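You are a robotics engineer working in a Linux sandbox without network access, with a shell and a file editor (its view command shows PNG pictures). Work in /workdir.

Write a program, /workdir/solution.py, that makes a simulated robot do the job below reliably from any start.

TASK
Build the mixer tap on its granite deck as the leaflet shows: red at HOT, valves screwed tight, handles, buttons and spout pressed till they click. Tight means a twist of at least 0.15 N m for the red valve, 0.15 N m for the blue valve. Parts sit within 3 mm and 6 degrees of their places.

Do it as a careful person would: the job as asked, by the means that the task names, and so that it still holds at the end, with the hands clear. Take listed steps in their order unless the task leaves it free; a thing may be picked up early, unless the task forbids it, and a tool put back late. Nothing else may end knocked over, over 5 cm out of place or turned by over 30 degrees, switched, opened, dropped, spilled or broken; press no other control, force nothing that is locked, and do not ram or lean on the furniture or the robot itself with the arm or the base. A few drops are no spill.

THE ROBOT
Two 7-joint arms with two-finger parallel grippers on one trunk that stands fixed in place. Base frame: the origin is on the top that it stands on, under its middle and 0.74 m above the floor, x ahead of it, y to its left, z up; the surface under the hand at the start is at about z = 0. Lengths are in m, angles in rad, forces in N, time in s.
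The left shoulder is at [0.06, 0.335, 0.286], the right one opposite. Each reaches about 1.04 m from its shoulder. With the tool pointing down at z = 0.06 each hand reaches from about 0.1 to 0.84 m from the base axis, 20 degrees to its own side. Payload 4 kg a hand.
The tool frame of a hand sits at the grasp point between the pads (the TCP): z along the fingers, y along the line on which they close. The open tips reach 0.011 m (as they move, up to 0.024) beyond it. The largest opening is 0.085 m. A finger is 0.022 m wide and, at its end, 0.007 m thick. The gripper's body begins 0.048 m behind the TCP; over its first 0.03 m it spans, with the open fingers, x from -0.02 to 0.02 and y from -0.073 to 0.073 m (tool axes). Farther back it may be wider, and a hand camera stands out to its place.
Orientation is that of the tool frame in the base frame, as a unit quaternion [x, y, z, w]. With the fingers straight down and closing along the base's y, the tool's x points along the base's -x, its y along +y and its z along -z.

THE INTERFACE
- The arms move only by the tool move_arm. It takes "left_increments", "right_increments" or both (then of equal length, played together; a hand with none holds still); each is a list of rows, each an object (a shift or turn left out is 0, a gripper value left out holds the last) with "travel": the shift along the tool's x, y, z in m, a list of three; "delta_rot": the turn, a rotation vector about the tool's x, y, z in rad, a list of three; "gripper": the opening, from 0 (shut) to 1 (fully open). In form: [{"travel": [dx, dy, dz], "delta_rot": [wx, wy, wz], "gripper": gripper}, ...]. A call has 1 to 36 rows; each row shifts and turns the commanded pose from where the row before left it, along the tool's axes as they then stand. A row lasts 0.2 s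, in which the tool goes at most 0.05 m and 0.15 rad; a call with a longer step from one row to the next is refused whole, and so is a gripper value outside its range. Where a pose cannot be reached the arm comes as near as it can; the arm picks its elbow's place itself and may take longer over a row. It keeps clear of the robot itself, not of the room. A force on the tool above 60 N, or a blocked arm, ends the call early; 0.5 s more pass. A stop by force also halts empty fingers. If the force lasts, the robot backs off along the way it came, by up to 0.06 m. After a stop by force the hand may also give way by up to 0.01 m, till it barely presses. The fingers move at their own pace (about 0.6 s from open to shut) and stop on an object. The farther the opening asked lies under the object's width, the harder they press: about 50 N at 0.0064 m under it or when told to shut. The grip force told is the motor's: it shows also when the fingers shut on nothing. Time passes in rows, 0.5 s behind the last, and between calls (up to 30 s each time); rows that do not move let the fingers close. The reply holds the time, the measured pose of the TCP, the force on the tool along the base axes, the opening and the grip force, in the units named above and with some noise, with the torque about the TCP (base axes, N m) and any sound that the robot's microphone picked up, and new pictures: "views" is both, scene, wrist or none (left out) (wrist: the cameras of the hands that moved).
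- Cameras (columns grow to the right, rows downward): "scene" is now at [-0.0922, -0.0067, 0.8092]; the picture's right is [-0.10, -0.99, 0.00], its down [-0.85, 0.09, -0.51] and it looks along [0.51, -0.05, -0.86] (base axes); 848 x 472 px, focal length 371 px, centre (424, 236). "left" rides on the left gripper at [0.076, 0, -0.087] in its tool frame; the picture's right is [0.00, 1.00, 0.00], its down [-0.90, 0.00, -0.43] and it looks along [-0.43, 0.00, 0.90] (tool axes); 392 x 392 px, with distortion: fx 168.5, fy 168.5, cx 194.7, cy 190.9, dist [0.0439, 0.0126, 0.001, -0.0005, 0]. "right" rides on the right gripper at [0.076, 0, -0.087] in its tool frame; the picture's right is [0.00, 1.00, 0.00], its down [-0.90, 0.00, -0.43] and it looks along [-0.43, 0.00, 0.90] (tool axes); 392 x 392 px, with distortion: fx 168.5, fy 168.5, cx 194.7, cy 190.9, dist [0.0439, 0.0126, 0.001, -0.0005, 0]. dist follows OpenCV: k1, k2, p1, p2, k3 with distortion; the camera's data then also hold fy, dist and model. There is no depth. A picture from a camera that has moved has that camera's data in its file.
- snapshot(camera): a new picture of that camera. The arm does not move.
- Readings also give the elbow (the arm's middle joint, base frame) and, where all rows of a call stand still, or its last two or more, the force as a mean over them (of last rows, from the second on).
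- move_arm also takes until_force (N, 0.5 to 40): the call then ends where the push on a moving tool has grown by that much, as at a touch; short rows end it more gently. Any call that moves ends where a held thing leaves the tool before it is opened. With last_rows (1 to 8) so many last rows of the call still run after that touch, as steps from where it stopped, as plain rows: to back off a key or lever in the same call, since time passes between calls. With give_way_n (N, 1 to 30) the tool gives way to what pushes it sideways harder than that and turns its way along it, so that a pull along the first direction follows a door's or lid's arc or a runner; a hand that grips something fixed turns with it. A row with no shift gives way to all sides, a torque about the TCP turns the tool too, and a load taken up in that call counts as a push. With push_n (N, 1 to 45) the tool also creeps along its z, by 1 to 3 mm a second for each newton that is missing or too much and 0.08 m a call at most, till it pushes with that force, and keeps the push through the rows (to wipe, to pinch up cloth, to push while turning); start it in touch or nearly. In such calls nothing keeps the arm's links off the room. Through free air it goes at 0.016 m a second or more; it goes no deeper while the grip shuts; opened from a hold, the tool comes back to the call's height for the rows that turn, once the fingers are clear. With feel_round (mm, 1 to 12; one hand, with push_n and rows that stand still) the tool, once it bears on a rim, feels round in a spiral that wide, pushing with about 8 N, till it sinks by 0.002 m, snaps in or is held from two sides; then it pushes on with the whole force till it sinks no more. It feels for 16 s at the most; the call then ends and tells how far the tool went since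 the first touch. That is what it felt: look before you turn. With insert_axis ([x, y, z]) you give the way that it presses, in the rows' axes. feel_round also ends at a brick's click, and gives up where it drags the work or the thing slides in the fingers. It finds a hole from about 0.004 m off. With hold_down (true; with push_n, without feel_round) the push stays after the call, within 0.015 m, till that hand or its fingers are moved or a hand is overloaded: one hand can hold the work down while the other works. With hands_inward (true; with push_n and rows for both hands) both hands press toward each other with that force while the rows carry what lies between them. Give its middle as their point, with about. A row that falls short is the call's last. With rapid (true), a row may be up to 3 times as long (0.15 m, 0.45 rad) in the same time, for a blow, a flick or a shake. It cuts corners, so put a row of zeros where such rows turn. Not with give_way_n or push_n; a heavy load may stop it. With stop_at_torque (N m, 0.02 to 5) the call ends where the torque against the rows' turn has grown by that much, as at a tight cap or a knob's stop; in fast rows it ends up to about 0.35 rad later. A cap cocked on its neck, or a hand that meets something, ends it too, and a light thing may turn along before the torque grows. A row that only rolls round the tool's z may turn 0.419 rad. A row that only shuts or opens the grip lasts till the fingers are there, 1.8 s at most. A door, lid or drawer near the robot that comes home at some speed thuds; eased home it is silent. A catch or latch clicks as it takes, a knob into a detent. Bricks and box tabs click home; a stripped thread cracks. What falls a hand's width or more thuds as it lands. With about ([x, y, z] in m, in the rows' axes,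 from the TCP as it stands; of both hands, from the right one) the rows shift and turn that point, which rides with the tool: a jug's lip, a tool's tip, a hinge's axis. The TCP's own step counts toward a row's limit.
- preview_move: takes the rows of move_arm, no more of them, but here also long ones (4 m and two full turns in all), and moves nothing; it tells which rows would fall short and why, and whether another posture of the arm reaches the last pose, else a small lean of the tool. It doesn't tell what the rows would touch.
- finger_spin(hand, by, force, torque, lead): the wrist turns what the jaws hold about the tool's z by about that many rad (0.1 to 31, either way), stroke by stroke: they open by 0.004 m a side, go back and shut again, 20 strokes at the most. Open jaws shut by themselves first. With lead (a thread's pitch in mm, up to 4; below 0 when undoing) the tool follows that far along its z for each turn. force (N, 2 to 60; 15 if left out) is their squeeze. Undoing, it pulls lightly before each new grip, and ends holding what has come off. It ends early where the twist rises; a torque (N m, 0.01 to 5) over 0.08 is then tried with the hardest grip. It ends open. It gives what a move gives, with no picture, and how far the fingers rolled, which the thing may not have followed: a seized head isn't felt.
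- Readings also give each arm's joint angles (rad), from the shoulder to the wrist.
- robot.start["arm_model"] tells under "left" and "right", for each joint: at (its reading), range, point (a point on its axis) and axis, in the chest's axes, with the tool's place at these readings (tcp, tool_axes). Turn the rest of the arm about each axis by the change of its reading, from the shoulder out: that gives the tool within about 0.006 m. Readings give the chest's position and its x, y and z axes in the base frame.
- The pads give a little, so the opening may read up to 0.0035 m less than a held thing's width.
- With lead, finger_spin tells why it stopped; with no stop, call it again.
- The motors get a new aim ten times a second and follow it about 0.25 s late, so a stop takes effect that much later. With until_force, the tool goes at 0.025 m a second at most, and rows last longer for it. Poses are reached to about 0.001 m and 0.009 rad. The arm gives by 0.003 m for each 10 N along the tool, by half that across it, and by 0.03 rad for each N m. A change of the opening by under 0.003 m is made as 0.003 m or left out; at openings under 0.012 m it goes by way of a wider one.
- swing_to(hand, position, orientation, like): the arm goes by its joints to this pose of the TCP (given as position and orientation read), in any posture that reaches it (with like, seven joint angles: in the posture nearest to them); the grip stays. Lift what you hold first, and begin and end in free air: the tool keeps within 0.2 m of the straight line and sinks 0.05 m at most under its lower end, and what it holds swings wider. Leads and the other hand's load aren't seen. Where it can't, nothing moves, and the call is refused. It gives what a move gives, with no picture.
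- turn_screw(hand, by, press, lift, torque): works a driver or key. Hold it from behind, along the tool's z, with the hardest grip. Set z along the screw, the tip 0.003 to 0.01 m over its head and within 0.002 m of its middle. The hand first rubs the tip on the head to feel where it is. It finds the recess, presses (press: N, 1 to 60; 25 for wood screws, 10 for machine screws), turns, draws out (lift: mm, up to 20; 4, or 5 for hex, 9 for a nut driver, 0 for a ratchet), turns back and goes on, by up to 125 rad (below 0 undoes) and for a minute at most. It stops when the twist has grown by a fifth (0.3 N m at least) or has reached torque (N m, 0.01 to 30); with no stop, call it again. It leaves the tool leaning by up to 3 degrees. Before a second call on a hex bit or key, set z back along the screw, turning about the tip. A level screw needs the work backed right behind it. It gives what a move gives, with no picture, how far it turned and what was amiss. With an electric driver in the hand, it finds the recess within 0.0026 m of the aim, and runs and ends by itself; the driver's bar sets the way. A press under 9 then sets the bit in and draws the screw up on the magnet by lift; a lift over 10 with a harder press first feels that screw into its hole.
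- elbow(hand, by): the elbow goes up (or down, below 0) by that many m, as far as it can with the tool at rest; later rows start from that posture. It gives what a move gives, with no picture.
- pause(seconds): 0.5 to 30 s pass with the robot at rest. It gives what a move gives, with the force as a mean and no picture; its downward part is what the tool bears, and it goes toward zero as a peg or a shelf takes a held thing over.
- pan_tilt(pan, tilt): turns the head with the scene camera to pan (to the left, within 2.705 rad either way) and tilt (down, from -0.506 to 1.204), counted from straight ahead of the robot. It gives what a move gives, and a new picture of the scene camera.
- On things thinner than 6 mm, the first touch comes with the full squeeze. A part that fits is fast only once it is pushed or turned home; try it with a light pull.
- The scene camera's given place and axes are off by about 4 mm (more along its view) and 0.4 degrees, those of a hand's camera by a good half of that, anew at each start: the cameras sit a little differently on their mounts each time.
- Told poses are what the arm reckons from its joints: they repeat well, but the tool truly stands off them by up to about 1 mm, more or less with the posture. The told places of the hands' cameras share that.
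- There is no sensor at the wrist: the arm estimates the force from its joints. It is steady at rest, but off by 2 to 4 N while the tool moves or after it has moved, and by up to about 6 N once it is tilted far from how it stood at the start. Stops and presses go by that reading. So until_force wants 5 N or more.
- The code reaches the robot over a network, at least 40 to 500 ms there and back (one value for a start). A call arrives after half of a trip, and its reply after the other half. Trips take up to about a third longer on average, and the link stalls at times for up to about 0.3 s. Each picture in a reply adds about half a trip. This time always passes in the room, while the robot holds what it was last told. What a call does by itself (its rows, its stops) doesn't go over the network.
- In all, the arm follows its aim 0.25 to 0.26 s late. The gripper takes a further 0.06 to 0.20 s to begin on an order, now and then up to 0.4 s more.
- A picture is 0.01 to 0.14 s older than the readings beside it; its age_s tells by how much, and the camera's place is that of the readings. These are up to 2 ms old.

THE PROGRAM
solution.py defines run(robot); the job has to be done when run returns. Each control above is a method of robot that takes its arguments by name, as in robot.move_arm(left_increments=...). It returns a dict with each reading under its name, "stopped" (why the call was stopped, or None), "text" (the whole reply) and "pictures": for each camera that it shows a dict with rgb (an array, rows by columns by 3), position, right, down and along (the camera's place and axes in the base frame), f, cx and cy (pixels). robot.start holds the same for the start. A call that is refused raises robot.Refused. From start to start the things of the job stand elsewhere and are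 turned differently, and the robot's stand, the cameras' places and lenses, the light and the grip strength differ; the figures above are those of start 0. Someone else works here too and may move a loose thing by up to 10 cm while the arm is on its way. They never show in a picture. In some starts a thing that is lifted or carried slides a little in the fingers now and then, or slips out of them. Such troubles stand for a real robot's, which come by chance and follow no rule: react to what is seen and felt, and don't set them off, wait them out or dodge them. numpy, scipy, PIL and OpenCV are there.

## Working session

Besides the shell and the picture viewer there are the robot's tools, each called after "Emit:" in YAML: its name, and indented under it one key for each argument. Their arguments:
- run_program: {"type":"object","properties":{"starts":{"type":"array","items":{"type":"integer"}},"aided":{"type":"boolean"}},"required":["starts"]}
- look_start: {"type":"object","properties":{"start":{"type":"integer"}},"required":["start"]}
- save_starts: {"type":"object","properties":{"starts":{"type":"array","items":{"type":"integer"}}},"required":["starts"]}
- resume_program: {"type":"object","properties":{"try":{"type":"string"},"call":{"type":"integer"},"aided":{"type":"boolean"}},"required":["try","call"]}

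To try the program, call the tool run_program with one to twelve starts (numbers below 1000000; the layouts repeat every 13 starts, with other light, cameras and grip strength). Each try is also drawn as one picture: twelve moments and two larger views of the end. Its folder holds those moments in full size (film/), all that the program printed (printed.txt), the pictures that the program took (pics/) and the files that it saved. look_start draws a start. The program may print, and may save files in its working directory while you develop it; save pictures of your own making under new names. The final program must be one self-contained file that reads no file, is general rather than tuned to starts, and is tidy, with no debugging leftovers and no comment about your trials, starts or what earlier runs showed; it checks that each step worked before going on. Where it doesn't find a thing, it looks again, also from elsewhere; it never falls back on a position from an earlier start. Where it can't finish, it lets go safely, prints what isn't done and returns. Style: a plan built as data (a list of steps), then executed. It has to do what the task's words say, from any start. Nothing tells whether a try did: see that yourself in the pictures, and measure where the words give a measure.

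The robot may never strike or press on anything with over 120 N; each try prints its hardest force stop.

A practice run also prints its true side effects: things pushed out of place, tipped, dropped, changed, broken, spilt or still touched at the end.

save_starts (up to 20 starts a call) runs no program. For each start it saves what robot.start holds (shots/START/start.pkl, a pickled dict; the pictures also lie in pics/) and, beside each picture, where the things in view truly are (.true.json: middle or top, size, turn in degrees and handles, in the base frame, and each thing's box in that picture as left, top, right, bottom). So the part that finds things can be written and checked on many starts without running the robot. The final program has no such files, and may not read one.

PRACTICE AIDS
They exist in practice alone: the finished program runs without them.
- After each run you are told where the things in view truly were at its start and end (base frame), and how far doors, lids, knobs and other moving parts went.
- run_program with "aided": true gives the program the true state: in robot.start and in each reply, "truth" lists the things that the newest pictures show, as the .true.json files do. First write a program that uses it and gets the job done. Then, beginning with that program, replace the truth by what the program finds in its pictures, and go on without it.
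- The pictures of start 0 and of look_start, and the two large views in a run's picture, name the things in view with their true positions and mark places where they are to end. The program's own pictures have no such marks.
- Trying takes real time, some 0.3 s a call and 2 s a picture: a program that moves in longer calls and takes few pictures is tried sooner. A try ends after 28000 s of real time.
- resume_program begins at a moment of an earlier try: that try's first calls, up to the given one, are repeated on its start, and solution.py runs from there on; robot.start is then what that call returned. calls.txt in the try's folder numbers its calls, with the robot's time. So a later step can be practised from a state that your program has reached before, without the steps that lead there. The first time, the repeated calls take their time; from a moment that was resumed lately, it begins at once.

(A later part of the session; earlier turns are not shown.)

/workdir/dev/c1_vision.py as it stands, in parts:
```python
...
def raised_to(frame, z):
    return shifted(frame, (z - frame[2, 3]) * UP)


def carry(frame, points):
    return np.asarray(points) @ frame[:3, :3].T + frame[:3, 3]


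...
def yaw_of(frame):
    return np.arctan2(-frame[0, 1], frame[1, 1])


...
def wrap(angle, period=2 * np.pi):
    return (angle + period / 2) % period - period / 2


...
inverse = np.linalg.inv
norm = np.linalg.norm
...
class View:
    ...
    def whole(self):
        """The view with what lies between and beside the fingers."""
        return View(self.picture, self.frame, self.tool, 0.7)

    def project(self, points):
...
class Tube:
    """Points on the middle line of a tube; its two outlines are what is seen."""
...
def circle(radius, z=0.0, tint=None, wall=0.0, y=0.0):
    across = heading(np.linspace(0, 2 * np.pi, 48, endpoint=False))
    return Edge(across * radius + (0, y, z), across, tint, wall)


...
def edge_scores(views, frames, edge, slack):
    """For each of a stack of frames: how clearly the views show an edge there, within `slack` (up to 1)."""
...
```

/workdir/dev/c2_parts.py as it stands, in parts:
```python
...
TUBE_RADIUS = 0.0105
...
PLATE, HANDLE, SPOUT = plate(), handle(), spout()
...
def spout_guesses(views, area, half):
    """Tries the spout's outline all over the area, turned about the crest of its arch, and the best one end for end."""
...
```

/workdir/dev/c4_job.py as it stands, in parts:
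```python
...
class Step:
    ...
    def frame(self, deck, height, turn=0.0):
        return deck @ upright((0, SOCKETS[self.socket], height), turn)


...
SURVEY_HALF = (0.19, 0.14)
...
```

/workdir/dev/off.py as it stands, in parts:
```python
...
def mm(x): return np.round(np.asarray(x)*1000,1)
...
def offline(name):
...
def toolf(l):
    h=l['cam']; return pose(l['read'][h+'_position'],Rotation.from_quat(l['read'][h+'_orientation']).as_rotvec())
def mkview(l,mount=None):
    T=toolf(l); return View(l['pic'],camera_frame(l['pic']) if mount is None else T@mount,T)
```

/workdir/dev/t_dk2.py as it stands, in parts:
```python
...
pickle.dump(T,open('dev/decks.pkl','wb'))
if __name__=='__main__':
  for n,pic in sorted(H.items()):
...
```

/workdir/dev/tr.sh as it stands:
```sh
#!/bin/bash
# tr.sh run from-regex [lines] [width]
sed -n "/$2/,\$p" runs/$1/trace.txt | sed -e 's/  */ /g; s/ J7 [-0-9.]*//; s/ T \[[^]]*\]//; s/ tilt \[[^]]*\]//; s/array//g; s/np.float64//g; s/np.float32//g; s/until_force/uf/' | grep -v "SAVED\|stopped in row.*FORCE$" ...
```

```bash
cd /workdir; sed -n 451,900p dev/c4_job.py
```

```text
        part.frame = fit.frame
        hover = shifted(part.frame @ grasp, (kind.height - kind.tips + HOVER) * UP)
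        self.approach(hover, part, kind.width + ROOMY, still=1, views="wrist")
        views.append(hand.view().whole())
        last = fit_edges(views[-1:], part.frame, kind.edges, np.minimum(spread, 0.002))
        fit = fit_edges(views, part.frame, kind.edges, np.minimum(spread, (0.002,) * 3 + (0.02,) * 3))
        note("B", show(inverse(part.frame) @ last.frame), round(last.support, 2), "AB", show(inverse(part.frame) @ fit.frame), round(fit.support, 2))
        part.frame = fit.frame
        return last.support > plain

    # ---- Choosing how to carry a part

    def misgiving(self, tool):
        return 3 * sum(norm(tool - tried) < 0.4 for tried in self.thwarted)

    def transfers(self, part, step):
        """Ways to take a part to its place: their cost, the hand, the tool's pose on the part, the part's new frame."""
        kind = part.kind
        others, round_socket = self.columns(but=part), self.around(step, but=part)
        outline = hand_outline(kind.width + ROOMY)
        shifts = PLATE_GRIPS if kind is PLATE else (0,)
        for hand, yaw, lean, along in itertools.product(self.hands, kind.grip_yaws, GRIP_LEANS, shifts):
            grasp = leaning((0, along, kind.tips + 0.011 * abs(lean)), yaw, lean, kind.width)
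            taking = hand.strain(part.frame @ grasp, outline, others, kind.height - kind.tips + HOVER)
            if taking == np.inf:
                continue
            turns = np.linspace(0, 2 * np.pi, kind.symmetry or 12, endpoint=False)
            placing, turn = min((hand.strain(step.frame(self.deck, step.seat, turn) @ grasp, outline, round_socket,
                                             step.entry - step.seat + HOVER) + 0.4 * np.cos(turn + yaw) ** 2, turn)
                                for turn in turns)
            cost = taking + placing + 4 * abs(lean) + 200 * abs(along) + self.misgiving(part.frame @ grasp)
            yield cost, hand, grasp, step.frame(self.deck, step.seat, turn)

    def landings(self, kind, landed, spots):
        """Frames in which to set a part down that is turned like `landed`, each with its cost. The spout stands only in its socket."""
        yaws = np.arange(12) * np.pi / 6
        if kind is SPOUT and tilt_of(landed) < 0.3:
            return [(0, LAST_STEP.frame(self.deck, LAST_STEP.seat, yaw)) for yaw in yaws]
        size = max(np.hypot(x, y) + radius for x, y, _, radius in Part(kind, landed).columns)
        return [(60 * max(size + 0.025 - room, 0), upright(spot, yaw) @ landed) for spot, room in spots for yaw in yaws]

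    def regrips(self, part, spots):
        """Ways to set a fallen part down upright, or else in the open, in the form of `transfers`."""
        kind, others = part.kind, self.columns(but=part)
        waist = BODIES[kind].waist * UP
        floor = max(BODIES[kind].lowest(part.frame), MAT_TOP * on_mat(carry(part.frame, waist), self.mats, 0.008))

        def strain(hand, tool, width):
            return hand.strain(tool, hand_outline(width + SNUG), others, 0.05)

        picks = [(cost + strain(hand, part.frame @ grasp, span(kind, grasp)) + self.misgiving(part.frame @ grasp), hand, grasp, landed)
                 for cost, grasp, landed in fallen_grips(part, floor) for hand in self.hands]
        for cost, hand, grasp, landed in sorted((pick for pick in picks if pick[0] < np.inf), key=lambda pick: pick[0])[:24]:
            for cramped, frame in self.landings(kind, landed, spots):
                total = cost + cramped + strain(hand, frame @ grasp, span(kind, grasp))
                if total < np.inf and tilt_of(frame) > 0.3:
                    yaw = top_heading(frame) if frame[2, 2] > -0.9 else yaw_of(frame @ grasp)
                    total += 2 * min(strain(hand, leaning(carry(frame, waist), yaw + turn, lean, kind.width), kind.width)
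                                     for turn, lean in ((0, 0.9), (np.pi, -0.75)))
                yield total + 6 * norm(frame[:3, 3] - part.middle), hand, grasp, frame

    def choose(self, part, ways):
        """The best of the ways to carry a part that the arm can follow."""
        def cost(way):
            return way[0] + 0.4 * (way[1] is not self.hand) + 1.0 * (not way[1].calibrated)

        columns = self.columns(but=part)
        for strain, hand, grasp, frame in sorted((way for way in ways if way[0] < np.inf), key=cost)[:40]:
            self.use(hand)
            taken, load = part.frame @ grasp, Load(part, inverse(grasp), span(part.kind, grasp))
            there = self.route(taken, columns, FULL_WIDTH)
            if hand.can_follow(there + hand.route(frame @ grasp, load.outline, columns, taken, low=True)):
                note("plan", hand.side, "cost", round(strain, 2), "lean", round(taken[2, 0], 2), round((frame @ grasp)[2, 0], 2), "to tilt", round(np.degrees(tilt_of(frame))), mm(frame[:3, 3]), "room", mm(clearance(taken, hand_outline(part.kind.width + ROOMY), columns)))
                return grasp, frame
        raise Setback(f"no hand can carry the {part.kind.name}")

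    # ---- Handling

    def holds(self):
        return abs(self.hand.width - self.load.width) < 0.003

    def close_on(self, part, grasp):
        hand, goal = self.hand, part.frame @ grasp
        self.lose(part, part.frame)
        if hand.steer(shifted(goal, 0.004 * UP), step=0.005, until_force=10):
            hand.steer(goal)
        elif (hand.tool - goal)[2, 3] > 0.006:
            self.give_up_on(goal)
        held = inverse(hand.tool) @ part.frame
        hand.grip(0)
        self.load = Load(part, shifted(held, (0, -carry(held, grasp[:3, 3])[1], 0)), hand.width)
        if not (-0.0045 < hand.width - part.kind.width < 0.0028 if self.ready(part) else hand.width > 0.005):
            self.thwarted.append(goal)
            self.let_go()
            raise Setback("the fingers did not close on it as they should")

    def take(self, part, grasp):
        self.close_on(part, grasp)
        if part.refound and part.middle[2] < self.deck[2, 3]:
            self.draw_out(part)
        self.hand.rise(0.03)
        if not self.holds():
            raise Setback("it slipped in the fingers")

    def draw_out(self, part):
        """Draw a part sideways till none of it is under the deck, where it would catch as it is lifted."""
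        points = np.vstack([part.kind.marks.points, (0, 0, 0)]) if part.kind is SPOUT else part.kind.feet[:, :3]
        points = carry(inverse(self.deck) @ part.frame, points)[:, :2]
        half = np.add(DECK_HALF, part.kind.bulk[0][3] + 0.008)
        if (abs(points) < half).all(1).any():
            ways = [(half[axis] - (sign * points[abs(points[:, 1 - axis]) < half[1 - axis], axis]).min()) * sign * self.deck[:3, axis]
                    for axis in (0, 1) for sign in (-1, 1)]
            self.hand.move(shifted(self.hand.aim, min(ways, key=norm) + 0.012 * UP), step=0.005, until_force=15)

    def let_go(self, rise=0.05):
        hand, kind, held = self.hand, self.load.part.kind, self.load.held
        self.lose(self.load.part, hand.tool @ held)
        self.load = None
        hand.grip(max(hand.width, kind.width) + ROOMY)
        if kind is SPOUT:
            hand.move(hand.aim @ pose((0, 0, -0.08 * (abs(held[1, 1]) < 0.7))), step=0.015)
            hand.grip(FULL_WIDTH)
        hand.rise(max(kind.height - kind.tips + HOVER + 0.01, rise), still=1, views="wrist")

    def set_down(self, frame):
        """Stand the held part at a frame, by touch. Where it then rests is left to be seen."""
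        hand, tool = self.hand, frame @ inverse(self.load.held)
        if hand.width > 0.003:
            with suppress(Setback):
                self.approach(shifted(tool, 0.03 * UP))
        if hand.width > 0.003:
            hand.steer(shifted(tool, -0.003 * UP), step=0.004, until_force=5)
        self.let_go()

    def put_back(self):
        self.set_down(self.load.part.frame)

    def turn_up(self, part):
        """Bring a fallen part a step nearer to standing in the open."""
        self.lose(part, part.frame)
        robot = [np.zeros(3)] + [hand.shoulder for hand in self.hands]
        spots = [(spot, room) for spot, room in bare_spots(self.head_view(), self.mats)
                 if norm((robot - spot)[:, :2], axis=1).min() > 0.25]
        ways = list(self.regrips(part, spots))
        if part.kind in (SLEEVE, BUSH):  # their two ends are alike
            flip = pose(part.kind.height * UP, (np.pi, 0, 0))
            ways += [(cost, hand, flip @ grasp, frame @ flip)
                     for cost, hand, grasp, frame in self.regrips(Part(part.kind, part.frame @ flip), spots)]
        grasp, frame = self.choose(part, ways)
        self.approach(shifted(part.frame @ grasp, 0.05 * UP), width=span(part.kind, grasp) + SNUG)
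        self.take(part, grasp)
        if part.kind is not SPOUT or tilt_of(frame) > 0.3:
            return self.set_down(frame)
        turn = yaw_of(inverse(self.deck) @ frame)
        if not self.insert(LAST_STEP, turn):
            raise Setback("it slipped out of the fingers")
        self.let_go()
        self.loose.append(Part(SPOUT, LAST_STEP.frame(self.deck, LAST_STEP.seat + LAST_STEP.proud, turn) @ SPOUT_LEAN))

    def next_part(self, kind):
        """A part of a kind that is ready to be taken. All missing parts are found first, as they may be in the way."""
        for _ in range(6):
            for missing in sorted(self.missing(), key=lambda kind: -kind.height):
                self.recover(missing)
            part = max((part for part in self.loose if part.kind is kind),
                       key=lambda part: (not self.ready(part), carry(inverse(self.deck), part.middle)[0]))
            if self.ready(part):
                return part
            self.turn_up(part)
        raise Setback("it does not stay upright")

    def fetch(self, step):
        """Take a part for a step in hand. Tells how it is to be turned in its place."""
        part = self.next_part(step.kind)
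        if step.kind is SPOUT:
            for hand in self.hands:
                if not hand.calibrated:
                    self.use(hand)
        grasp, frame = self.choose(part, self.transfers(part, step))
        turn = yaw_of(inverse(self.deck) @ frame)
        if not self.inspect(part, grasp):
            self.lose(part, part.frame)
            raise Setback("it is not where it was")
        note("truth", truth_note(self, step.kind, part.frame))
        self.take(part, grasp)
        return turn

    # ---- Fitting

    def height(self):
        """That of the held part's foot over the granite."""
        return (self.hand.tool @ self.load.held)[2, 3] - self.deck[2, 3]

    def other_hand(self):
        return next(hand for hand in self.hands if hand is not self.hand)

    def watch_spigot(self, step):
        """Show the spout to the other hand's camera, which sees how it hangs in the fingers."""
        hand, other, load = self.hand, self.other_hand(), self.load
        shown = hand.in_reach(step.frame(self.deck, 0.16) @ inverse(load.held))
        self.approach(shown)
        for lean, aside in itertools.product((1.25, 1.05, 0.85), (0.45, 0.3, 0.15, 0.6, 0)):
            yaw = other.sign * (np.pi / 2 - aside)
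            watching = self.deck @ tool_down(0.13 * heading(yaw) + 0.115 * UP, yaw) @ pose(turn=(0, lean, 0))
            way = [other.in_reach(shifted(watching @ pose((0, 0, -0.05)), 0.1 * UP)), watching]
            if other.reaches(watching) and other.can_follow(way):
                break
        else:
            note("no watch")
            return
        view = other.look(*way, width=FULL_WIDTH)
        other.move(way[0])
        other.park()
        deck, frame = register(view, self.deck, self.speckle), hand.tool @ load.held
        foot = find_spigot(view if deck is None else view.moved(self.deck @ inverse(deck)), frame)
        note("watch", lean, aside, None if deck is None else show(inverse(self.deck) @ deck), None if foot is None else mm(carry(inverse(frame), foot)), truth_note(self, SPOUT, frame))
        if foot is not None:
            load.held = swung(load.held, carry(inverse(frame), foot) * (1, 0, 1))

    def hover(self, step, turn):
        """Bring the held part over its place, with the deck in sight. Tells whether it is still held."""
        hand, confirmed = self.hand, False
        for _ in range(4):
            self.approach(self.holding_at(step, step.entry + HOVER, turn), still=1, views="wrist")
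            if not self.holds():
                return False
            moved = 0 if confirmed else self.sight_deck(hand.view())
            if moved is None:
                self.seek_deck()
                confirmed = True
            elif moved < 0.004:
                return True
        raise Setback("the deck is not where it is looked for")

    def holding_at(self, step, height, turn):
        return step.frame(self.deck, height, turn) @ inverse(self.load.held)

    def lower(self, step, turn):
        """Lower the held part on its place until it touches. Tells whether it has gone in."""
        self.hand.steer(self.holding_at(step, step.entry + 0.002, turn), step=0.005)
        self.hand.steer(self.holding_at(step, step.entry + 0.001, turn))
        if step.kind is not PLATE or self.jiggle(step, turn):
            self.hand.steer(self.holding_at(step, step.seat - 0.004, turn), step=0.004, until_force=6)
        note("foot", mm(self.height()))
        return self.height() < step.caught

    def jiggle(self, step, turn):
        """Twist the plate to and fro as it comes down on the outer sockets. Tells whether it got that far."""
        self.hand.steer(self.holding_at(step, OUTER_RIM + 0.003, turn), step=0.004, until_force=6)
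        if self.height() > OUTER_RIM + 0.008:
            return False
        off = self.hand.aim[:3, 3] - self.hand.tool[:3, 3]
        return self.hand.move(*(shifted(self.holding_at(step, OUTER_RIM + 0.002 - 0.0002 * row, turn + 0.02 * np.sin(row * np.pi / 3)),
                                        off + 0.0005 * heading(0.45 * row)) for row in range(1, 37)))

    def feel_in(self, step, turn):
        """Feel for the way in. The plate and the spout would swing in the fingers if they rubbed, so they are dabbed on."""
        if step.kind not in (PLATE, SPOUT):
            self.hand.push(10, 3, feel_round=5)
            note("felt", mm(self.height()))
            return self.height() < step.caught
        held = self.load.held
        if step.kind is PLATE:
            guesses = [held @ pose(slip) for slip in SLIPS]
        else:
            guesses = [swung(held, (x, y, z) if abs(held[1, 1]) > 0.7 else (y, x, z)) for x, y, z in SWAYS]
        for guess in guesses:
            self.load.held = guess
            if self.lower(step, turn):
                note("felt", mm((inverse(held) @ guess)[:3, 3]))
                return True
        self.load.held = held
        return False

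    def insert(self, step, turn):
        """Bring the held part into its place. Tells whether it stayed in the fingers on the way."""
        for _ in range(3):
            if step.kind is SPOUT and self.ready(self.load.part) and self.hover(step, turn):
                self.watch_spigot(step)
            if not self.hover(step, turn):
                return False
            if self.lower(step, turn) or self.feel_in(step, turn):
                return self.holds()
            self.hand.rise(step.entry + HOVER - self.height())
        raise Setback("it does not go into its place")

    def press(self, step, force, along=0.0):
        """Press on a part in its place with the fingertips. Tells how far over its seat it then stands."""
        hand, kind = self.hand, step.kind
        opening, level = kind.shoulder
        turn = self.facing
        lean = -0.5 * np.cos(turn) if kind is SPOUT else 0

        def tips_at(height):
            tips = carry(step.frame(self.deck, height + level + 0.01 * abs(lean)), (0, along, 0))
            return leaning(tips, yaw_of(self.deck) + turn, lean, opening)

        near = tips_at(step.caught + 0.004 + 0.15 * abs(along))
        back = near @ pose((0, 0, -max(kind.height - level, step.entry - step.caught - level, 0) - HOVER))
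        self.approach(back, width=opening + 0.03 * (kind is SPOUT))
        hand.move(near, step=0.005, until_force=12)
        hand.grip(opening)
        hand.steer(tips_at(step.seat - 0.004), step=0.003, until_force=6)
        note("touched", mm((hand.tool - tips_at(0))[2, 3]))
        hand.bear(force)
        proud = (hand.tool - tips_at(step.seat))[2, 3]
        note("pressed", mm(proud))
        hand.move(near, width=opening + 0.03 * (kind is SPOUT))
        hand.move(back, step=0.015)
        self.proud = proud if proud > -0.0055 or "snap" in hand.heard else None
        if self.proud is None:
            raise Setback("it is not in its place")
        return proud

    def seen_in_place(self, step):
        view = self.hand.view()
        self.sight_deck(view)
        spread = (0.0005, 0.0005, 0.002, 0, 0, 0.05 if step.kind.marks else 0)
        fit = fit_edges([view.whole()], step.frame(self.deck, step.seat + step.proud), step.kind.edges, spread)
        note("seen", round(fit.support, 2))
        return fit.support > 0.22

    def place(self, step):
        """Bring a part to its place and leave it there."""
        turn = self.fetch(step)
        hand, hand.heard = self.hand, ""
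        arrived = self.insert(step, turn)
        self.facing = yaw_of(hand.tool) - yaw_of(self.deck)
        if not arrived:
            fell = hand.width < 0.003
            self.put_back()
            if fell and self.seen_in_place(step):
                return self.press(step, 8)
            raise Setback("it slipped out of the fingers")
        for force in step.forces:
            if "snap" not in hand.heard:
                hand.bear(force)
        proud = self.height() - step.seat
        note("proud", mm(proud))
        self.let_go(0)
        self.proud = proud
        if not self.seen_in_place(step) or step.finish in ("lay", "bed"):
            self.press(step, 8)

    def lay(self, step):
        for force in (14, 20, 26):
            if self.proud > 0.002:
                self.press(step, force)
        if self.proud > 0.002:
            raise Setback("it does not lie down")

    def bed(self, step):
        """See that the plate lies right down at both ends. Where it has wedged aslant, level it and lower it anew."""
        if self.proud < 0.002:
            return
        hot, cold = (self.press(step, 12, SOCKETS[end]) for end in ("hot", "cold"))
        self.proud = max(hot, cold)
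        if self.proud < 0.002:
            return
        part = Part(PLATE, step.frame(self.deck, (hot + cold) / 2) @ pose(turn=((cold - hot) / (2 * SOCKETS["cold"]), 0, 0)))
        grasp, _ = self.choose(part, self.transfers(part, step))
        self.approach(shifted(part.frame @ grasp, 0.05 * UP), width=PLATE.width + ROOMY)
        self.close_on(part, grasp)
        self.hand.steer(self.holding_at(step, self.proud, 0), step=0.002, until_force=20)
        if self.jiggle(step, 0):
            self.hand.steer(self.holding_at(step, -0.004, 0), step=0.004, until_force=6)
        self.facing = yaw_of(self.hand.tool) - yaw_of(self.deck)
        self.let_go(0)
        if self.press(step, 8) > 0.002:
            raise Setback("it does not lie down")

    def click(self, step):
        for force in (34, 40, 50):
            if "snap" not in self.hand.heard:
                self.press(step, force)
        if "snap" not in self.hand.heard:
            raise Setback("it does not click")

    def screw(self, step):
        kind = step.kind
        opening, above = kind.width + ROOMY, kind.height - kind.tips + HOVER

        def stroke_start(hand, turned):
            height = max(step.seat + step.proud - THREAD_PITCH * turned / (2 * np.pi), step.seat)
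            tcp = step.frame(self.deck, height + kind.tips + tip_depth(kind.width))[:3, 3]
            return tool_down(tcp, hand.bearing(tcp) + STROKE / 2)

        self.use(min(self.hands, key=lambda hand: (not hand.reaches(stroke_start(hand, 0)), hand is not self.hand)))
        hand, turned = self.hand, 0.0
        over = hand.in_reach(shifted(stroke_start(hand, 0), above * UP))
        self.approach(over, width=opening)
        for _ in range(12):
            start = stroke_start(hand, turned)
            hand.move(*self.route(start, self.around(step)), step=0.015)
            hand.steer(start)
            reply = hand.control("finger_spin", by=STROKE, force=15, torque=TIGHT, lead=THREAD_PITCH * 1000)
            turned += reply["fingers rolled"]
            hand.grip(opening)
            if reply["stopped"]:
                break
        note("turned", round(turned, 1))
        hand.rise(above)
        self.facing = hand.bearing(hand.tool[:3, 3]) - yaw_of(self.deck)
        if "torque" not in (reply["stopped"] or ""):
            self.press(step, 8)
            raise Setback("it does not come tight")
        if turned * THREAD_PITCH / (2 * np.pi) < step.proud - 0.001 and self.press(step, 8) > 0.002:
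            raise Setback("it is tight before it is home")

    # ---- Seeing it through

    def persist(self, aim, action, *arguments):
        """Try an action until it works, each time with empty hands."""
        for _ in range(TRIES):
            try:
                if self.load:
                    self.put_back()
                return action(*arguments)
            except (Setback, self.robot.Refused, ValueError) as setback:
                note("SETBACK", setback if isinstance(setback, Setback) else "Error " + traceback.format_exc())
                trouble = setback
        raise Stuck(f"{aim}: {trouble}")

    def fit(self, step):
        if self.proud is None:
            self.place(step)
        getattr(self, step.finish)(step)

    def carry_out(self, step):
        self.thwarted, self.proud = [], None
        self.persist(step, self.fit, step)
        self.done.append(step)

    def withdraw(self):
        with suppress(Stuck):
            self.persist("taking the hands away", self.use, None)


def run(robot):
    job = Job(robot)
    try:
        job.persist("finding the deck and the parts", job.prepare)
        for step in PLAN:
            job.carry_out(step)
        print("The tap is built.")
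    except Stuck as trouble:
        print(f"Stopped at {trouble}.")
        print("Not done:", ", ".join(str(step) for step in PLAN if step not in job.done))
    finally:
        job.withdraw()
```

```bash
cd /workdir; cat dev/t_flip2.py; cat dev/off.py; cat dev/spy.py | head -120; ls runs | tail -15; dev/tr.sh 039_start89 "found|A |B |watch|SETBACK|plan" 80 260 | tail -22
```

```text
from off import *
import glob,os
for run in sorted(glob.glob('/workdir/runs/03[123]*'))[::1]:
    b=os.path.basename(run)
    st=sorted(glob.glob(f'/workdir/state/{b}_*.pkl'),key=lambda s:int(s.split('_')[-1][:-4]))
    job=offline(os.path.basename(st[0])[:-4])
    L=pickle.load(open(run+'/log.pkl','rb'))
    ls=[l for l in L if l['tag']=='' and l['cam']!='scene']
    mounts={h.side:h.mount for h in job.hands}
    ls=sorted([l for l in ls if abs(l['read'][l['cam']+'_position'][2]-0.2)<0.04 and norm((toolf(l)[:3,3]-job.mats[0][:3,3])[:2])<0.2],key=lambda l:l['n'])[-3:]
    views=[mkview(l,mounts[l['cam']]) for l in ls]
    t=time.time()
    g=spout_guesses(views,raised_to(job.mats[0],SPOUT.stored),SURVEY_HALF)
    best=max(g,key=lambda p:p.score); f=best.frame
    print(b,g.index(best),round(best.score,2),sum(norm(p.frame[:3,3]-f[:3,3])<0.004 for p in g), mm(carry(inverse(job.mats[0]),f[:3,3])[:2]), round(np.degrees(wrap(yaw_of(f)-yaw_of(job.mats[0])))),round(time.time()-t,1),end=' | ')
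# offline job: from off import *; job = offline('023_start2_59')
import sys, pickle, time
exec(''.join(open('/workdir/dev/'+f).read() for f in ('c1_vision.py','c2_parts.py','c1b_scene.py','c2b_stray.py','c3_hand.py','c4_job.py')))
np.set_printoptions(precision=2, suppress=True, linewidth=200)
def note(*a): print(*a)
def mm(x): return np.round(np.asarray(x)*1000,1)
def show(frame): return f"{mm(frame[:3, 3])} r{mm(turn_of(frame))}"
def truth_note(*a): return ''
NAMES = {k: v for k, v in globals().items() if isinstance(v, Kind)}
NAMES.update({f'step{i}': s for i, s in enumerate(PLAN)})
def offline(name):
    u = pickle.Unpickler(open(f'/workdir/state/{name}.pkl', 'rb'))
    u.persistent_load = lambda k: None if k in ('robot', 'reply') else NAMES[k]
    n, d = u.load()
    job = Job.__new__(Job); job.thwarted = []; job.stands = []
    job.__dict__.update(d); job.hands = []
    for h in d['hands']:
        hand = Hand.__new__(Hand); hand.__dict__.update(h); job.hands.append(hand)
    job.hand = next((h for h in job.hands if h.side == d['hand']), None)
    job.loose = [Part(**p) for p in d['loose']]
    return job
def toolf(l):
    h=l['cam']; return pose(l['read'][h+'_position'],Rotation.from_quat(l['read'][h+'_orientation']).as_rotvec())
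def mkview(l,mount=None):
    T=toolf(l); return View(l['pic'],camera_frame(l['pic']) if mount is None else T@mount,T)


# ================================ development only ================================
import pickle, os, glob, time, traceback
np.set_printoptions(precision=1, suppress=True, linewidth=200)
SKIP = ('hardest press', 'stops so far', 'left_', 'right_', 't:', 'chest', 'head pan', 'left joints', 'right joints', 'truth')


class Spy:
    def __init__(self, robot):
        self._robot, self.start, self.Refused = robot, robot.start, robot.Refused
        self.log, self.n, self.tag, self.last = [], 0, '', dict(robot.start)
        self.trace = open('trace.txt', 'w')

    def note(self, *a):
        print(*a, file=self.trace, flush=True)

    def __getattr__(self, name):
        f = getattr(self._robot, name)

        def call(**kw):
            r = f(**kw)
            self.n += 1
            if name == 'preview_move':
                if 'every row' not in r['text']:
                    self.note('preview', r['text'][:150])
                return r
            self.last.update(r)
            h = kw.get('hand') or ('left' if 'left_increments' in kw else 'right')
            rows = kw.get(h + '_increments', [])
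            opts = {k: v for k, v in kw.items() if not k.endswith('increments') and k not in ('hand', 'views', 'like', 'position', 'orientation', 'insert_axis', 'lead', 'by')}
            g = [round(x['gripper'] * 85, 1) for x in rows if 'gripper' in x]
            L = self.last
            R = Rotation.from_quat(L[h + '_orientation']).as_matrix()
            extra = [l for l in r['text'].split('\n') if l.strip() and not l.startswith(SKIP)]
            extra = [e.split('; the commanded pose')[0].replace('the force on the tool changed by as much as was asked', 'FORCE')[:140] for e in extra]
            self.note(self.n, L['t'], h[0].upper(), name if name != 'move_arm' else len(rows), opts or '', g or '', np.array(L[h + '_position']) * 1000,
                      'yaw', round(np.degrees(yaw_of(R)), 1), 'tilt', R[:2, 2] * 1000, 'F', L[h + '_ft_force'], 'T', L[h + '_wrist_torque'], 'w', L[h + '_grip_width'], L[h + '_finger_force'],
                      'J7', round(L[h + '_joint angles'][6], 1), f'pic{len(self.log)}' if r.get('pictures') else '', '\n      >> ' + ' | '.join(extra) if extra else '')
            for cam, pic in (r.get('pictures') or {}).items():
                self.log.append(dict(tag=self.tag, cam=cam, pic=pic, n=self.n, read={k: v for k, v in self.last.items() if k not in ('pictures', 'arm_model', 'text')}))
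            return r
        return call

    def dump(self):
        pickle.dump(self.log, open('log.pkl', 'wb'))
034_start83
034_start85
034_start86
035_start79
036_start80
037_start82
038_start80
039_start88
039_start89
039_start90
039_start91
039_start92
039_start93
039_start94
039_start95
```

```bash
cd /workdir; cat dev/c9_run.py; cat dev/x7.py; cat dev/rec.sh dev/tr.sh; df -h /workdir | tail -1
```

```text
def note(*a):
    SPY.note(*a)


def mm(x):
    return np.round(np.asarray(x) * 1000, 1)


def show(frame):
    return f"{mm(frame[:3, 3])} r{mm(turn_of(frame))}"


def truth_note(job, kind, frame):
    T = [t for t in SPY.last.get('truth') or [] if t['name'].endswith(kind.name)]
    if not T:
        return ''
    mid = carry(frame, (0.042 if kind is SPOUT else 0, 0, kind.height / 2))
    t = min(T, key=lambda t: norm(np.array(t['centre']) - mid))
    return f"TRUE {mm((np.array(t['centre']) - mid) @ frame[:3, :3])} yaw {round(np.degrees(wrap(np.radians(t['yaw'] - 90) - yaw_of(frame), np.pi / 2)))} tilt {t['tilt']}"


NAMES = {k: v for k, v in globals().items() if isinstance(v, Kind)}
NAMES.update({f'step{i}': s for i, s in enumerate(PLAN)})


class Saver(pickle.Pickler):
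    def persistent_id(self, o):
        if isinstance(o, Spy):
            return 'robot'
        if isinstance(o, dict) and 'pictures' in o and 'text' in o:
            return 'reply'
        if isinstance(o, (Kind, Step)):
            return next(k for k, v in NAMES.items() if v is o)
        if isinstance(o, (Job, Hand, Part, Load)) and False:
            return None


def flat(job):
    d = dict(job.__dict__)
    d['hands'] = [dict(h.__dict__) for h in job.hands]
    d['hand'] = None if job.hand is None else job.hand.side
    d['loose'] = [dict(p.__dict__) for p in job.loose]
    d['first_view'] = (job.first_view.picture, job.first_view.frame)
    return d


def state_key(r):
    return np.array(list(r['left_position']) + list(r['right_position']) + [r['t'] * 1e-3])


def save_state(job):
    os.makedirs('/workdir/state', exist_ok=True)
    name = f'/workdir/state/{os.path.basename(os.getcwd())}_{SPY.n}'
    np.save(name + '.npy', state_key(SPY.last))
    with open(name + '.pkl', 'wb') as f:
        Saver(f).dump((SPY.n, flat(job)))
    note('SAVED at call', SPY.n)


def load_state(robot):
    key = state_key(robot.start)
    name = min(glob.glob('/workdir/state/*.npy'), key=lambda f: norm(np.load(f) - key))
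    u = pickle.Unpickler(open(name[:-4] + '.pkl', 'rb'))
    u.persistent_load = lambda k: robot if k == 'robot' else robot.start if k == 'reply' else NAMES[k]
    robot.n, d = u.load()
    print('resumed', name, norm(np.load(name) - key))
    job = Job.__new__(Job)
    job.__dict__.update(Job(robot).__dict__ if robot.start.get('pictures', {}).keys() >= {'left', 'right'} else {})
    job.stands = [(*p['frame'][:2, 3], 0.031, 0.02) for p in d['loose'] if p['kind'] is SPOUT]
    job.__dict__.update(d)
    job.hands = []
    for h in d['hands']:
        hand = Hand.__new__(Hand)
        hand.__dict__.update(h)
        hand.read(robot.start)
        job.hands.append(hand)
    job.hand = next((h for h in job.hands if h.side == d['hand']), None)
    job.loose = [Part(**p) for p in d['loose']]
    job.first_view = View(*d['first_view'])
    return job


def run(robot):
    global SPY
    robot = SPY = Spy(robot)
    try:
        if robot.start['t'] > 0:
            job = load_state(robot)
        else:
            job = Job(robot)
            job.persist('prepare', job.prepare)
        if 'experiment' in globals():
            return experiment(job)
        for step in PLAN[len(job.done):UNTIL]:
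            save_state(job)
            robot.tag = step.kind.name
            note('=====', step)
            job.carry_out(step)
        save_state(job)
    except Exception:
        note(traceback.format_exc())
        print(traceback.format_exc()[-300:])
    finally:
        job.withdraw()
        robot.dump()


# artificial slips inside the real job
CHANCE = {'valve': 0.3, 'shroud': 0.2, 'sleeve': 0.2, 'handle': 0.3, 'button': 0.3, 'collar': 0.2, 'rosette': 0.1, 'bush': 0.1, 'plate': 0.7, 'spout': 0.8}
_fetch, _hover = Job.fetch, Job.hover
DROPPED = set()


def fetch(self, step):
    turn = _fetch(self, step)
    rng = np.random.default_rng([int(abs(self.mats[0][0, 3]) * 1e5), PLAN.index(step), SEED, int(self.first_view.picture['f'] * 100)])
    if step not in DROPPED and rng.random() < CHANCE[step.kind.name.split()[-1]]:
        DROPPED.add(step)
        hand = self.hand
        over = step.frame(self.deck, step.entry + HOVER, turn) @ inverse(self.load.held)
        rows = rows_along([hand.aim, *hand.route(over, self.outline(), self.columns(), low=True)], 0.045)
        k = min(int(rng.choice([-1, -1, 0, 1, 2, 2, 3, 3, 4, 6, 8, 11, 14])), len(rows) - 2)
        rows = rows[:k + 3] if k >= 0 else [STILL] * 3
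        rows[max(k, 0)] = {**rows[max(k, 0)], 'gripper': (step.kind.width + 0.006) / FULL_WIDTH}
        hand.play(rows)
        hand.aim = hand.tool
        hand.grip(0)
        note('dropped', k)
        SPY.skip = True
    return turn


def hover(self, step, turn):
    if getattr(SPY, '__dict__').get('skip', False):
        SPY.skip = step.kind is SPOUT and getattr(SPY, '__dict__').pop('again', True) and not setattr(SPY, 'again', False)
        self.hand.look()
        return self.holds()
    return _hover(self, step, turn)


Job.fetch, Job.hover = fetch, hover
SEED = 3
CHANCE = {'valve': 0.25, 'shroud': 0.15, 'sleeve': 0.2, 'handle': 0.25, 'button': 0.25, 'collar': 0.3, 'rosette': 0.15, 'bush': 0.3, 'plate': 0.5, 'spout': 0.4}
#!/bin/bash
# rec.sh run-prefix [width] [max lines per start]
for f in runs/$1*/trace.txt; do echo "#### $f $(grep -c snap $f) snaps"; awk '/^=====/{d=0; h=$2 $3} /^dropped|held thing left/{d=1; printf "\n%s:", h} /^(SETBACK|.*Error)/{d=1; s=$0; sub(/SETBACK /,"",s); if (s!~/slipped out/) printf " !%s", substr(s,1,32); next} d&&/^study/{n=split($0,a,/[(,]/); gsub(/np.float(64|32)/,""); match($0,/\(\(?-?[0-9.]+\)?, [0-9]+/); printf " s%s", substr($0,RSTART,RLENGTH); if (match($0,/TRUE \[[^]]*\] yaw -?[0-9]+ tilt [0-9]+/)) printf "%s", substr($0,RSTART+4,RLENGTH-4)} d&&/^spots/{printf " A"} d&&/^plan/{printf " P(%s c%s l%s,%s t%s)", substr($2,1,1),$4,$6,$7,$10} /limit at 60/{printf " 60N!"} END{print ""}' $f | sed -e 's/  */ /g; s/\[ /[/g; s/\.[0-9]\?\([] ]\)/\1/g; s/ yaw -\?[0-9]* tilt /t/g; s/s((\?0\(\.[0-9]*\))\?, /s\1@/g' | cut -c1-${2:-420} | head -${3:-30}; done
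#!/bin/bash
# tr.sh run from-regex [lines] [width]
sed -n "/$2/,\$p" runs/$1/trace.txt | sed -e 's/  */ /g; s/ J7 [-0-9.]*//; s/ T \[[^]]*\]//; s/ tilt \[[^]]*\]//; s/array//g; s/np.float64//g; s/np.float32//g; s/until_force/uf/' | grep -v "SAVED\|stopped in row.*FORCE$" | cut -c1-${4:-150} | head -${3:-40}
/dev/vda        252G   14G   68G  17% /
```

```bash
cd /workdir; grep -n "^found" runs/039_start89/trace.txt | cut -c1-900; dev/tr.sh 039_start89 "===== spout" 60 200; ls state | grep 039_start89 | tr '\n' ' '
```

```text
24:found [('cover plate', [691.0, -404.0], 1.18), ('sleeve', [339.0, 106.0], 0.97), ('sleeve', [297.0, 64.0], 0.97), ('blue button', [291.0, 150.0], 0.96), ('blue valve', [727.0, -282.0], 0.91), ('collar', [578.0, -349.0], 0.9), ('red button', [251.0, 109.0], 0.89), ('red valve', [676.0, -330.0], 0.88), ('rosette', [683.0, -232.0], 0.83), ('rosette', [629.0, -284.0], 0.83), ('cross handle', [280.0, -38.0], 0.82), ('cross handle', [222.0, -95.0], 0.81), ('shroud', [339.0, 8.0], 0.8), ('bush', [551.0, -422.0], 0.79), ('shroud', [388.0, 58.0], 0.76), ('spout', [199.0, 49.0], 0.58)] missing []
===== spout (middle)
406 820.2 R 5 [ 483. -129. 380.6] yaw 157.5 F [0.0, 0.6, -0.3] w 0.0297 0.0 
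407 827.8 R swing_to [ 420.2 -539.9 399.7] yaw -118.8 F [-0.3, 2.3, 0.8] w 0.0297 0.1 
409 832.1 L 17 [85.0] [460.5 -96.6 274.8] yaw 127.8 F [-0.1, -0.3, 0.8] w 0.0851 0.1 pic84 
411 834.0 L 5 [85.0] [429.4 -56.8 153.8] yaw 127.8 F [-0.3, -1.0, 0.2] w 0.0851 0.0 pic85 
413 836.0 L 5 [85.0] [ 540.6 -199.5 155.2] yaw 127.8 F [-1.4, -1.0, -0.2] w 0.0851 0.2 pic86 
415 837.8 L 5 [85.0] [ 484.8 -128.2 154.1] yaw 98.9 F [0.9, -0.8, 0.0] w 0.0851 0.1 pic87 
417 840.4 L 9 [85.0] [ 484.2 -128.8 153.9] yaw 156.3 F [-0.1, -1.0, 1.5] w 0.0851 0.1 pic88 
419 843.3 L 10 [85.0] [ 484.3 -128.6 181.2] yaw -146.3 F [0.1, 0.2, -0.3] w 0.0851 0.0 pic89 
421 846.2 L 10 [85.0] [ 484.5 -127.6 168.6] yaw 156.1 F [1.0, -0.4, -0.2] w 0.0851 0.0 pic90 
423 848.4 L 7 [85.0] [ 484.4 -127.8 168.4] yaw 127.5 F [-0.1, -1.9, 2.4] w 0.0851 0.2 pic91 
425 850.3 L 5 [85.0] [ 484.4 -127.5 168.7] yaw 127.8 F [0.6, -1.3, 0.0] w 0.0851 0.1 pic92 
427 852.2 L 5 [85.0] [ 483.8 -128.6 168.4] yaw 127.6 F [0.1, -1.3, 0.1] w 0.0851 0.1 pic93 
plan left cost 0.77 lean -0.05 0.0 to tilt 0 [ 483.8 -128.1 104.4] room 75.5
430 858.9 L 15 [85.0] [ 66. 124.4 189.6] yaw 132.9 F [-0.3, -0.2, -0.3] w 0.0851 0.0 pic94 
432 860.8 L 5 [85.0] [162.4 22.1 188.4] yaw 133.2 F [-0.5, 0.6, 1.3] w 0.0851 0.1 pic95 
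A [ 1.9 -3.6 -0.4] r[-0.2 1.1 44.7] 0.54
433 864.1 L 13 [37.0] [190.2 46.5 204.1] yaw 45.5 F [0.2, -0.3, 1.9] w 0.0367 0.1 pic96 
B [-0. 0.8 -0.1] r[-0.5 0. -0.2] 0.41 AB [0.1 0.1 0.3] r[-0.6 -0.6 7. ] 0.4
truth 
434 867.6 L 14 {'uf': 10} [191.1 46. 134. ] yaw 45.7 F [1.2, 0.1, 1.5] w 0.0367 0.0 
435 868.5 L 1 [191.2 46.2 131.1] yaw 46.2 F [-0.4, -0.2, 2.0] w 0.0367 0.0 
436 869.7 L 1 [0.0] [191.2 46.1 131.3] yaw 46.2 F [-0.5, -0.5, 2.9] w 0.0206 46.9 
437 870.8 L 2 [190.9 46.4 161.5] yaw 46.2 F [0.5, -1.3, -2.2] w 0.0206 47.0 
438 876.8 L 27 [ 483.2 -128.4 254.1] yaw -142.4 F [-0.3, -2.6, -1.1] w 0.0206 47.1 pic97 
deck [-1.4 0.7 -0.2] r[ 0. -0. -0.7]
439 880.0 L 11 [ 480.9 -128.4 353.4] yaw -141.9 F [-1.6, -2.1, -3.3] w 0.0206 46.2 
441 884.3 R 17 [85.0] [ 561.4 -230.8 188.5] yaw -52.2 F [0.1, 0.8, 1.3] w 0.0847 0.1 pic98 
442 885.6 R 3 [ 590.9 -270. 304.4] yaw -50.2 F [-0.2, 1.1, 0.8] w 0.0847 0.0 
443 886.6 R 2 [ 590.2 -269.2 379.9] yaw -46.9 F [-0.5, 0.1, 0.3] w 0.0847 0.1 
444 889.8 R swing_to [ 420.1 -539.7 399.3] yaw -118.7 F [-0.1, 0.5, -1.5] w 0.0847 0.2 
watch 1.25 0 [ 1.6 -0.9 -0.1] r[-0. 0. 2.] None 
445 891.6 L 5 [ 481.4 -129.5 254.2] yaw -142.1 F [-1.2, -2.6, -1.9] w 0.0206 47.1 pic99 
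deck [-0.3 -0.4 -0.4] r[ 0. -0. -0.4]
446 893.0 L 2 [ 482.1 -128.9 246.1] yaw -142.1 F [-0.3, -1.2, -0.1] w 0.0206 46.6 
447 893.9 L 1 [ 482.4 -129.2 245.1] yaw -142.1 F [0.1, -0.8, -1.2] w 0.0206 47.0 
448 895.9 L 7 {'uf': 6} [ 481.9 -129.7 221. ] yaw -142.6 F [-0.6, -1.4, 0.4] w 0.0206 46.6 
foot 26.9
449 898.9 L 12 {'uf': 26} [ 481.4 -129.6 198.2] yaw -142.6 F [-0.5, -0.2, -0.8] w 0.0206 46.9 
450 902.4 L 14 {'uf': 33} [ 481.5 -129.9 173.6] yaw -142.4 F [-2.2, -0.8, 4.9] w 0.0206 46.4 
451 906.4 L 17 {'uf': 40} [ 483.5 -128.9 162.4] yaw -142.6 F [-8.0, 9.2, 33.1] w 0.0206 46.7 
452 908.0 L 8 {'uf': 40} [ 483.8 -128.3 162.3] yaw -142.4 F [-1.0, 1.3, 1.1] w 0.0206 47.0 
 >> stopped in row 5 (left hand): the force on the tool passed its limit at 66 N (the readings are from after the stop)
proud -62.8
453 909.0 L 1 [37.0] [ 484.1 -128.8 161.7] yaw -142.4 F [-0.6, -0.1, 1.8] w 0.0371 0.1 
454 909.8 L 1 [ 484. -128.7 161.8] yaw -142.4 F [-0.7, -0.4, 1.6] w 0.0371 0.0 
 >> heard: thud, thud
455 911.1 L 1 [85.0] [ 484. -128.7 161.8] yaw -142.4 F [-0.5, -0.3, 1.7] w 0.0851 0.0 
456 913.1 L 7 [ 483.7 -128.2 246. ] yaw -142.4 F [-0.6, -1.8, 0.6] w 0.0851 0.2 pic100 
deck [ 0.3 0.4 -0.2] r[-0. -0. -0.7]
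seen 0.34
457 915.0 L 5 [54.0] [ 418. -176.3 298.1] yaw -142.8 F [-2.8, -0.9, 0.2] w 0.0542 0.0 
458 921.4 L 29 {'uf': 12} [ 472.1 -136. 175.6] yaw -142.7 F [0.6, -1.7, -0.3] w 0.0542 0.0 
459 922.6 L 1 [24.0] [ 472.1 -135.9 175.3] yaw -142.8 F [0.7, -1.5, -0.4] w 0.0245 0.0 
460 924.6 L 7 {'uf': 6} [ 472.3 -135.2 157.1] yaw -142.8 F [-0.7, -1.0, 0.5] w 0.0245 0.0 
touched 27.8
461 928.8 L 15 {'uf': 34} [ 473.7 -136.4 147.5] yaw -142.7 F [-8.4, 5.3, 28.0] w 0.0234 11.3 
pressed -12.8
462 930.1 L 1 [54.0] [ 472.8 -134.2 156.2] yaw -142.7 F [0.1, -2.2, -0.6] w 0.0542 0.0 
463 933.0 L 11 [ 419.4 -176.5 298.5] yaw -142.2 F [0.0, -0.2, 0.0] w 0.0542 0.0 
039_start89_120.npy 039_start89_120.pkl 039_start89_164.npy 039_start89_164.pkl 039_start89_185.npy 039_start89_185.pkl 039_start89_206.npy 039_start89_206.pkl 039_start89_227.npy 039_start89_227.pkl 039_start89_248.npy 039_start89_248.pkl 039_start89_270.npy 039_start89_270.pkl 039_start89_291.npy 039_start89_291.pkl 039_start89_313.npy 039_start89_313.pkl 039_start89_335.npy 039_start89_335.pkl 039_start89_349.npy 039_start89_349.pkl 039_start89_363.npy 039_start89_363.pkl 039_start89_37.npy 039_start89_37.pkl 039_start89_384.npy 039_start89_384.pkl 039_start89_405.npy 039_start89_405.pkl 039_start89_60.npy 039_start89_60.pkl 
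```

```bash
cd /workdir/dev; cat > t_flip3.py <<'E'
from off import *
import glob,os
def survey_views(run,mat=0):
    b=os.path.basename(run)
    st=sorted(glob.glob(f'/workdir/state/{b}_*.pkl'),key=lambda s:int(s.split('_')[-1][:-4]))
    job=offline(os.path.basename(st[0])[:-4])
    L=pickle.load(open(run+'/log.pkl','rb'))
    ls=[l for l in L if l['tag']=='' and l['cam']!='scene']
    mounts={h.side:h.mount for h in job.hands}
    ls=sorted([l for l in ls if abs(l['read'][l['cam']+'_position'][2]-0.2)<0.04 and norm((toolf(l)[:3,3]-job.mats[mat][:3,3])[:2])<0.2],key=lambda l:l['n'])[-3:]
    return job,[mkview(l,mounts[l['cam']]) for l in ls],L,mounts
if __name__=='__main__':
    job,views,L,mounts=survey_views('/workdir/runs/039_start89')
    g=spout_guesses(views,raised_to(job.mats[0],SPOUT.stored),SURVEY_HALF)
    wv=[v.whole() for v in views]
    for p in sorted(g,key=lambda p:-p.score)[:8]+[g[-1]]:
        print(g.index(p),round(p.score,2),mm(carry(inverse(job.mats[0]),p.frame[:3,3])[:2]),round(np.degrees(wrap(yaw_of(p.frame)-yaw_of(job.mats[0])))),edge_scores(wv,p.frame[None],Tube(SPOUT.marks.points[:14],TUBE_RADIUS),0.0015))
    ims=[]
    best=max(g,key=lambda p:p.score)
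    vs=views+[mkview(l,mounts[l['cam']]) for l in L[94:97]]
    for v in vs:
        im=cv2.resize(np.uint8(v.rgb),None,fx=1.5,fy=1.5,interpolation=cv2.INTER_CUBIC)
        for p,c in ((best,(255,0,0)),(g[-1],(0,255,0))):
            for x,y in v.project(carry(p.frame,SPOUT.marks.points[::2]))*1.5: cv2.circle(im,(int(x),int(y)),1,c,-1)
        ims.append(im)
    cv2.imwrite('/workdir/v/f89.png',np.vstack([np.hstack(ims[:3]),np.hstack(ims[3:])])[...,::-1])
E
python3 t_flip3.py
```

```text
30 0.58 [-24.6  59.5] 178 [0.12]
0 0.48 [-122.3   67.2] -5 [0.19]
14 0.45 [-135.9   57.3] 4 [0.25]
22 0.43 [-126.    64.3] -15 [0.43]
9 0.38 [-212.   141.2] -29 [0.45]
6 0.35 [-126.1   63. ] 8 [0.41]
1 0.32 [-125.4   61.8] 13 [0.38]
17 0.27 [-119.9   64.7] 157 [0.38]
30 0.58 [-24.6  59.5] 178 [0.12]
```

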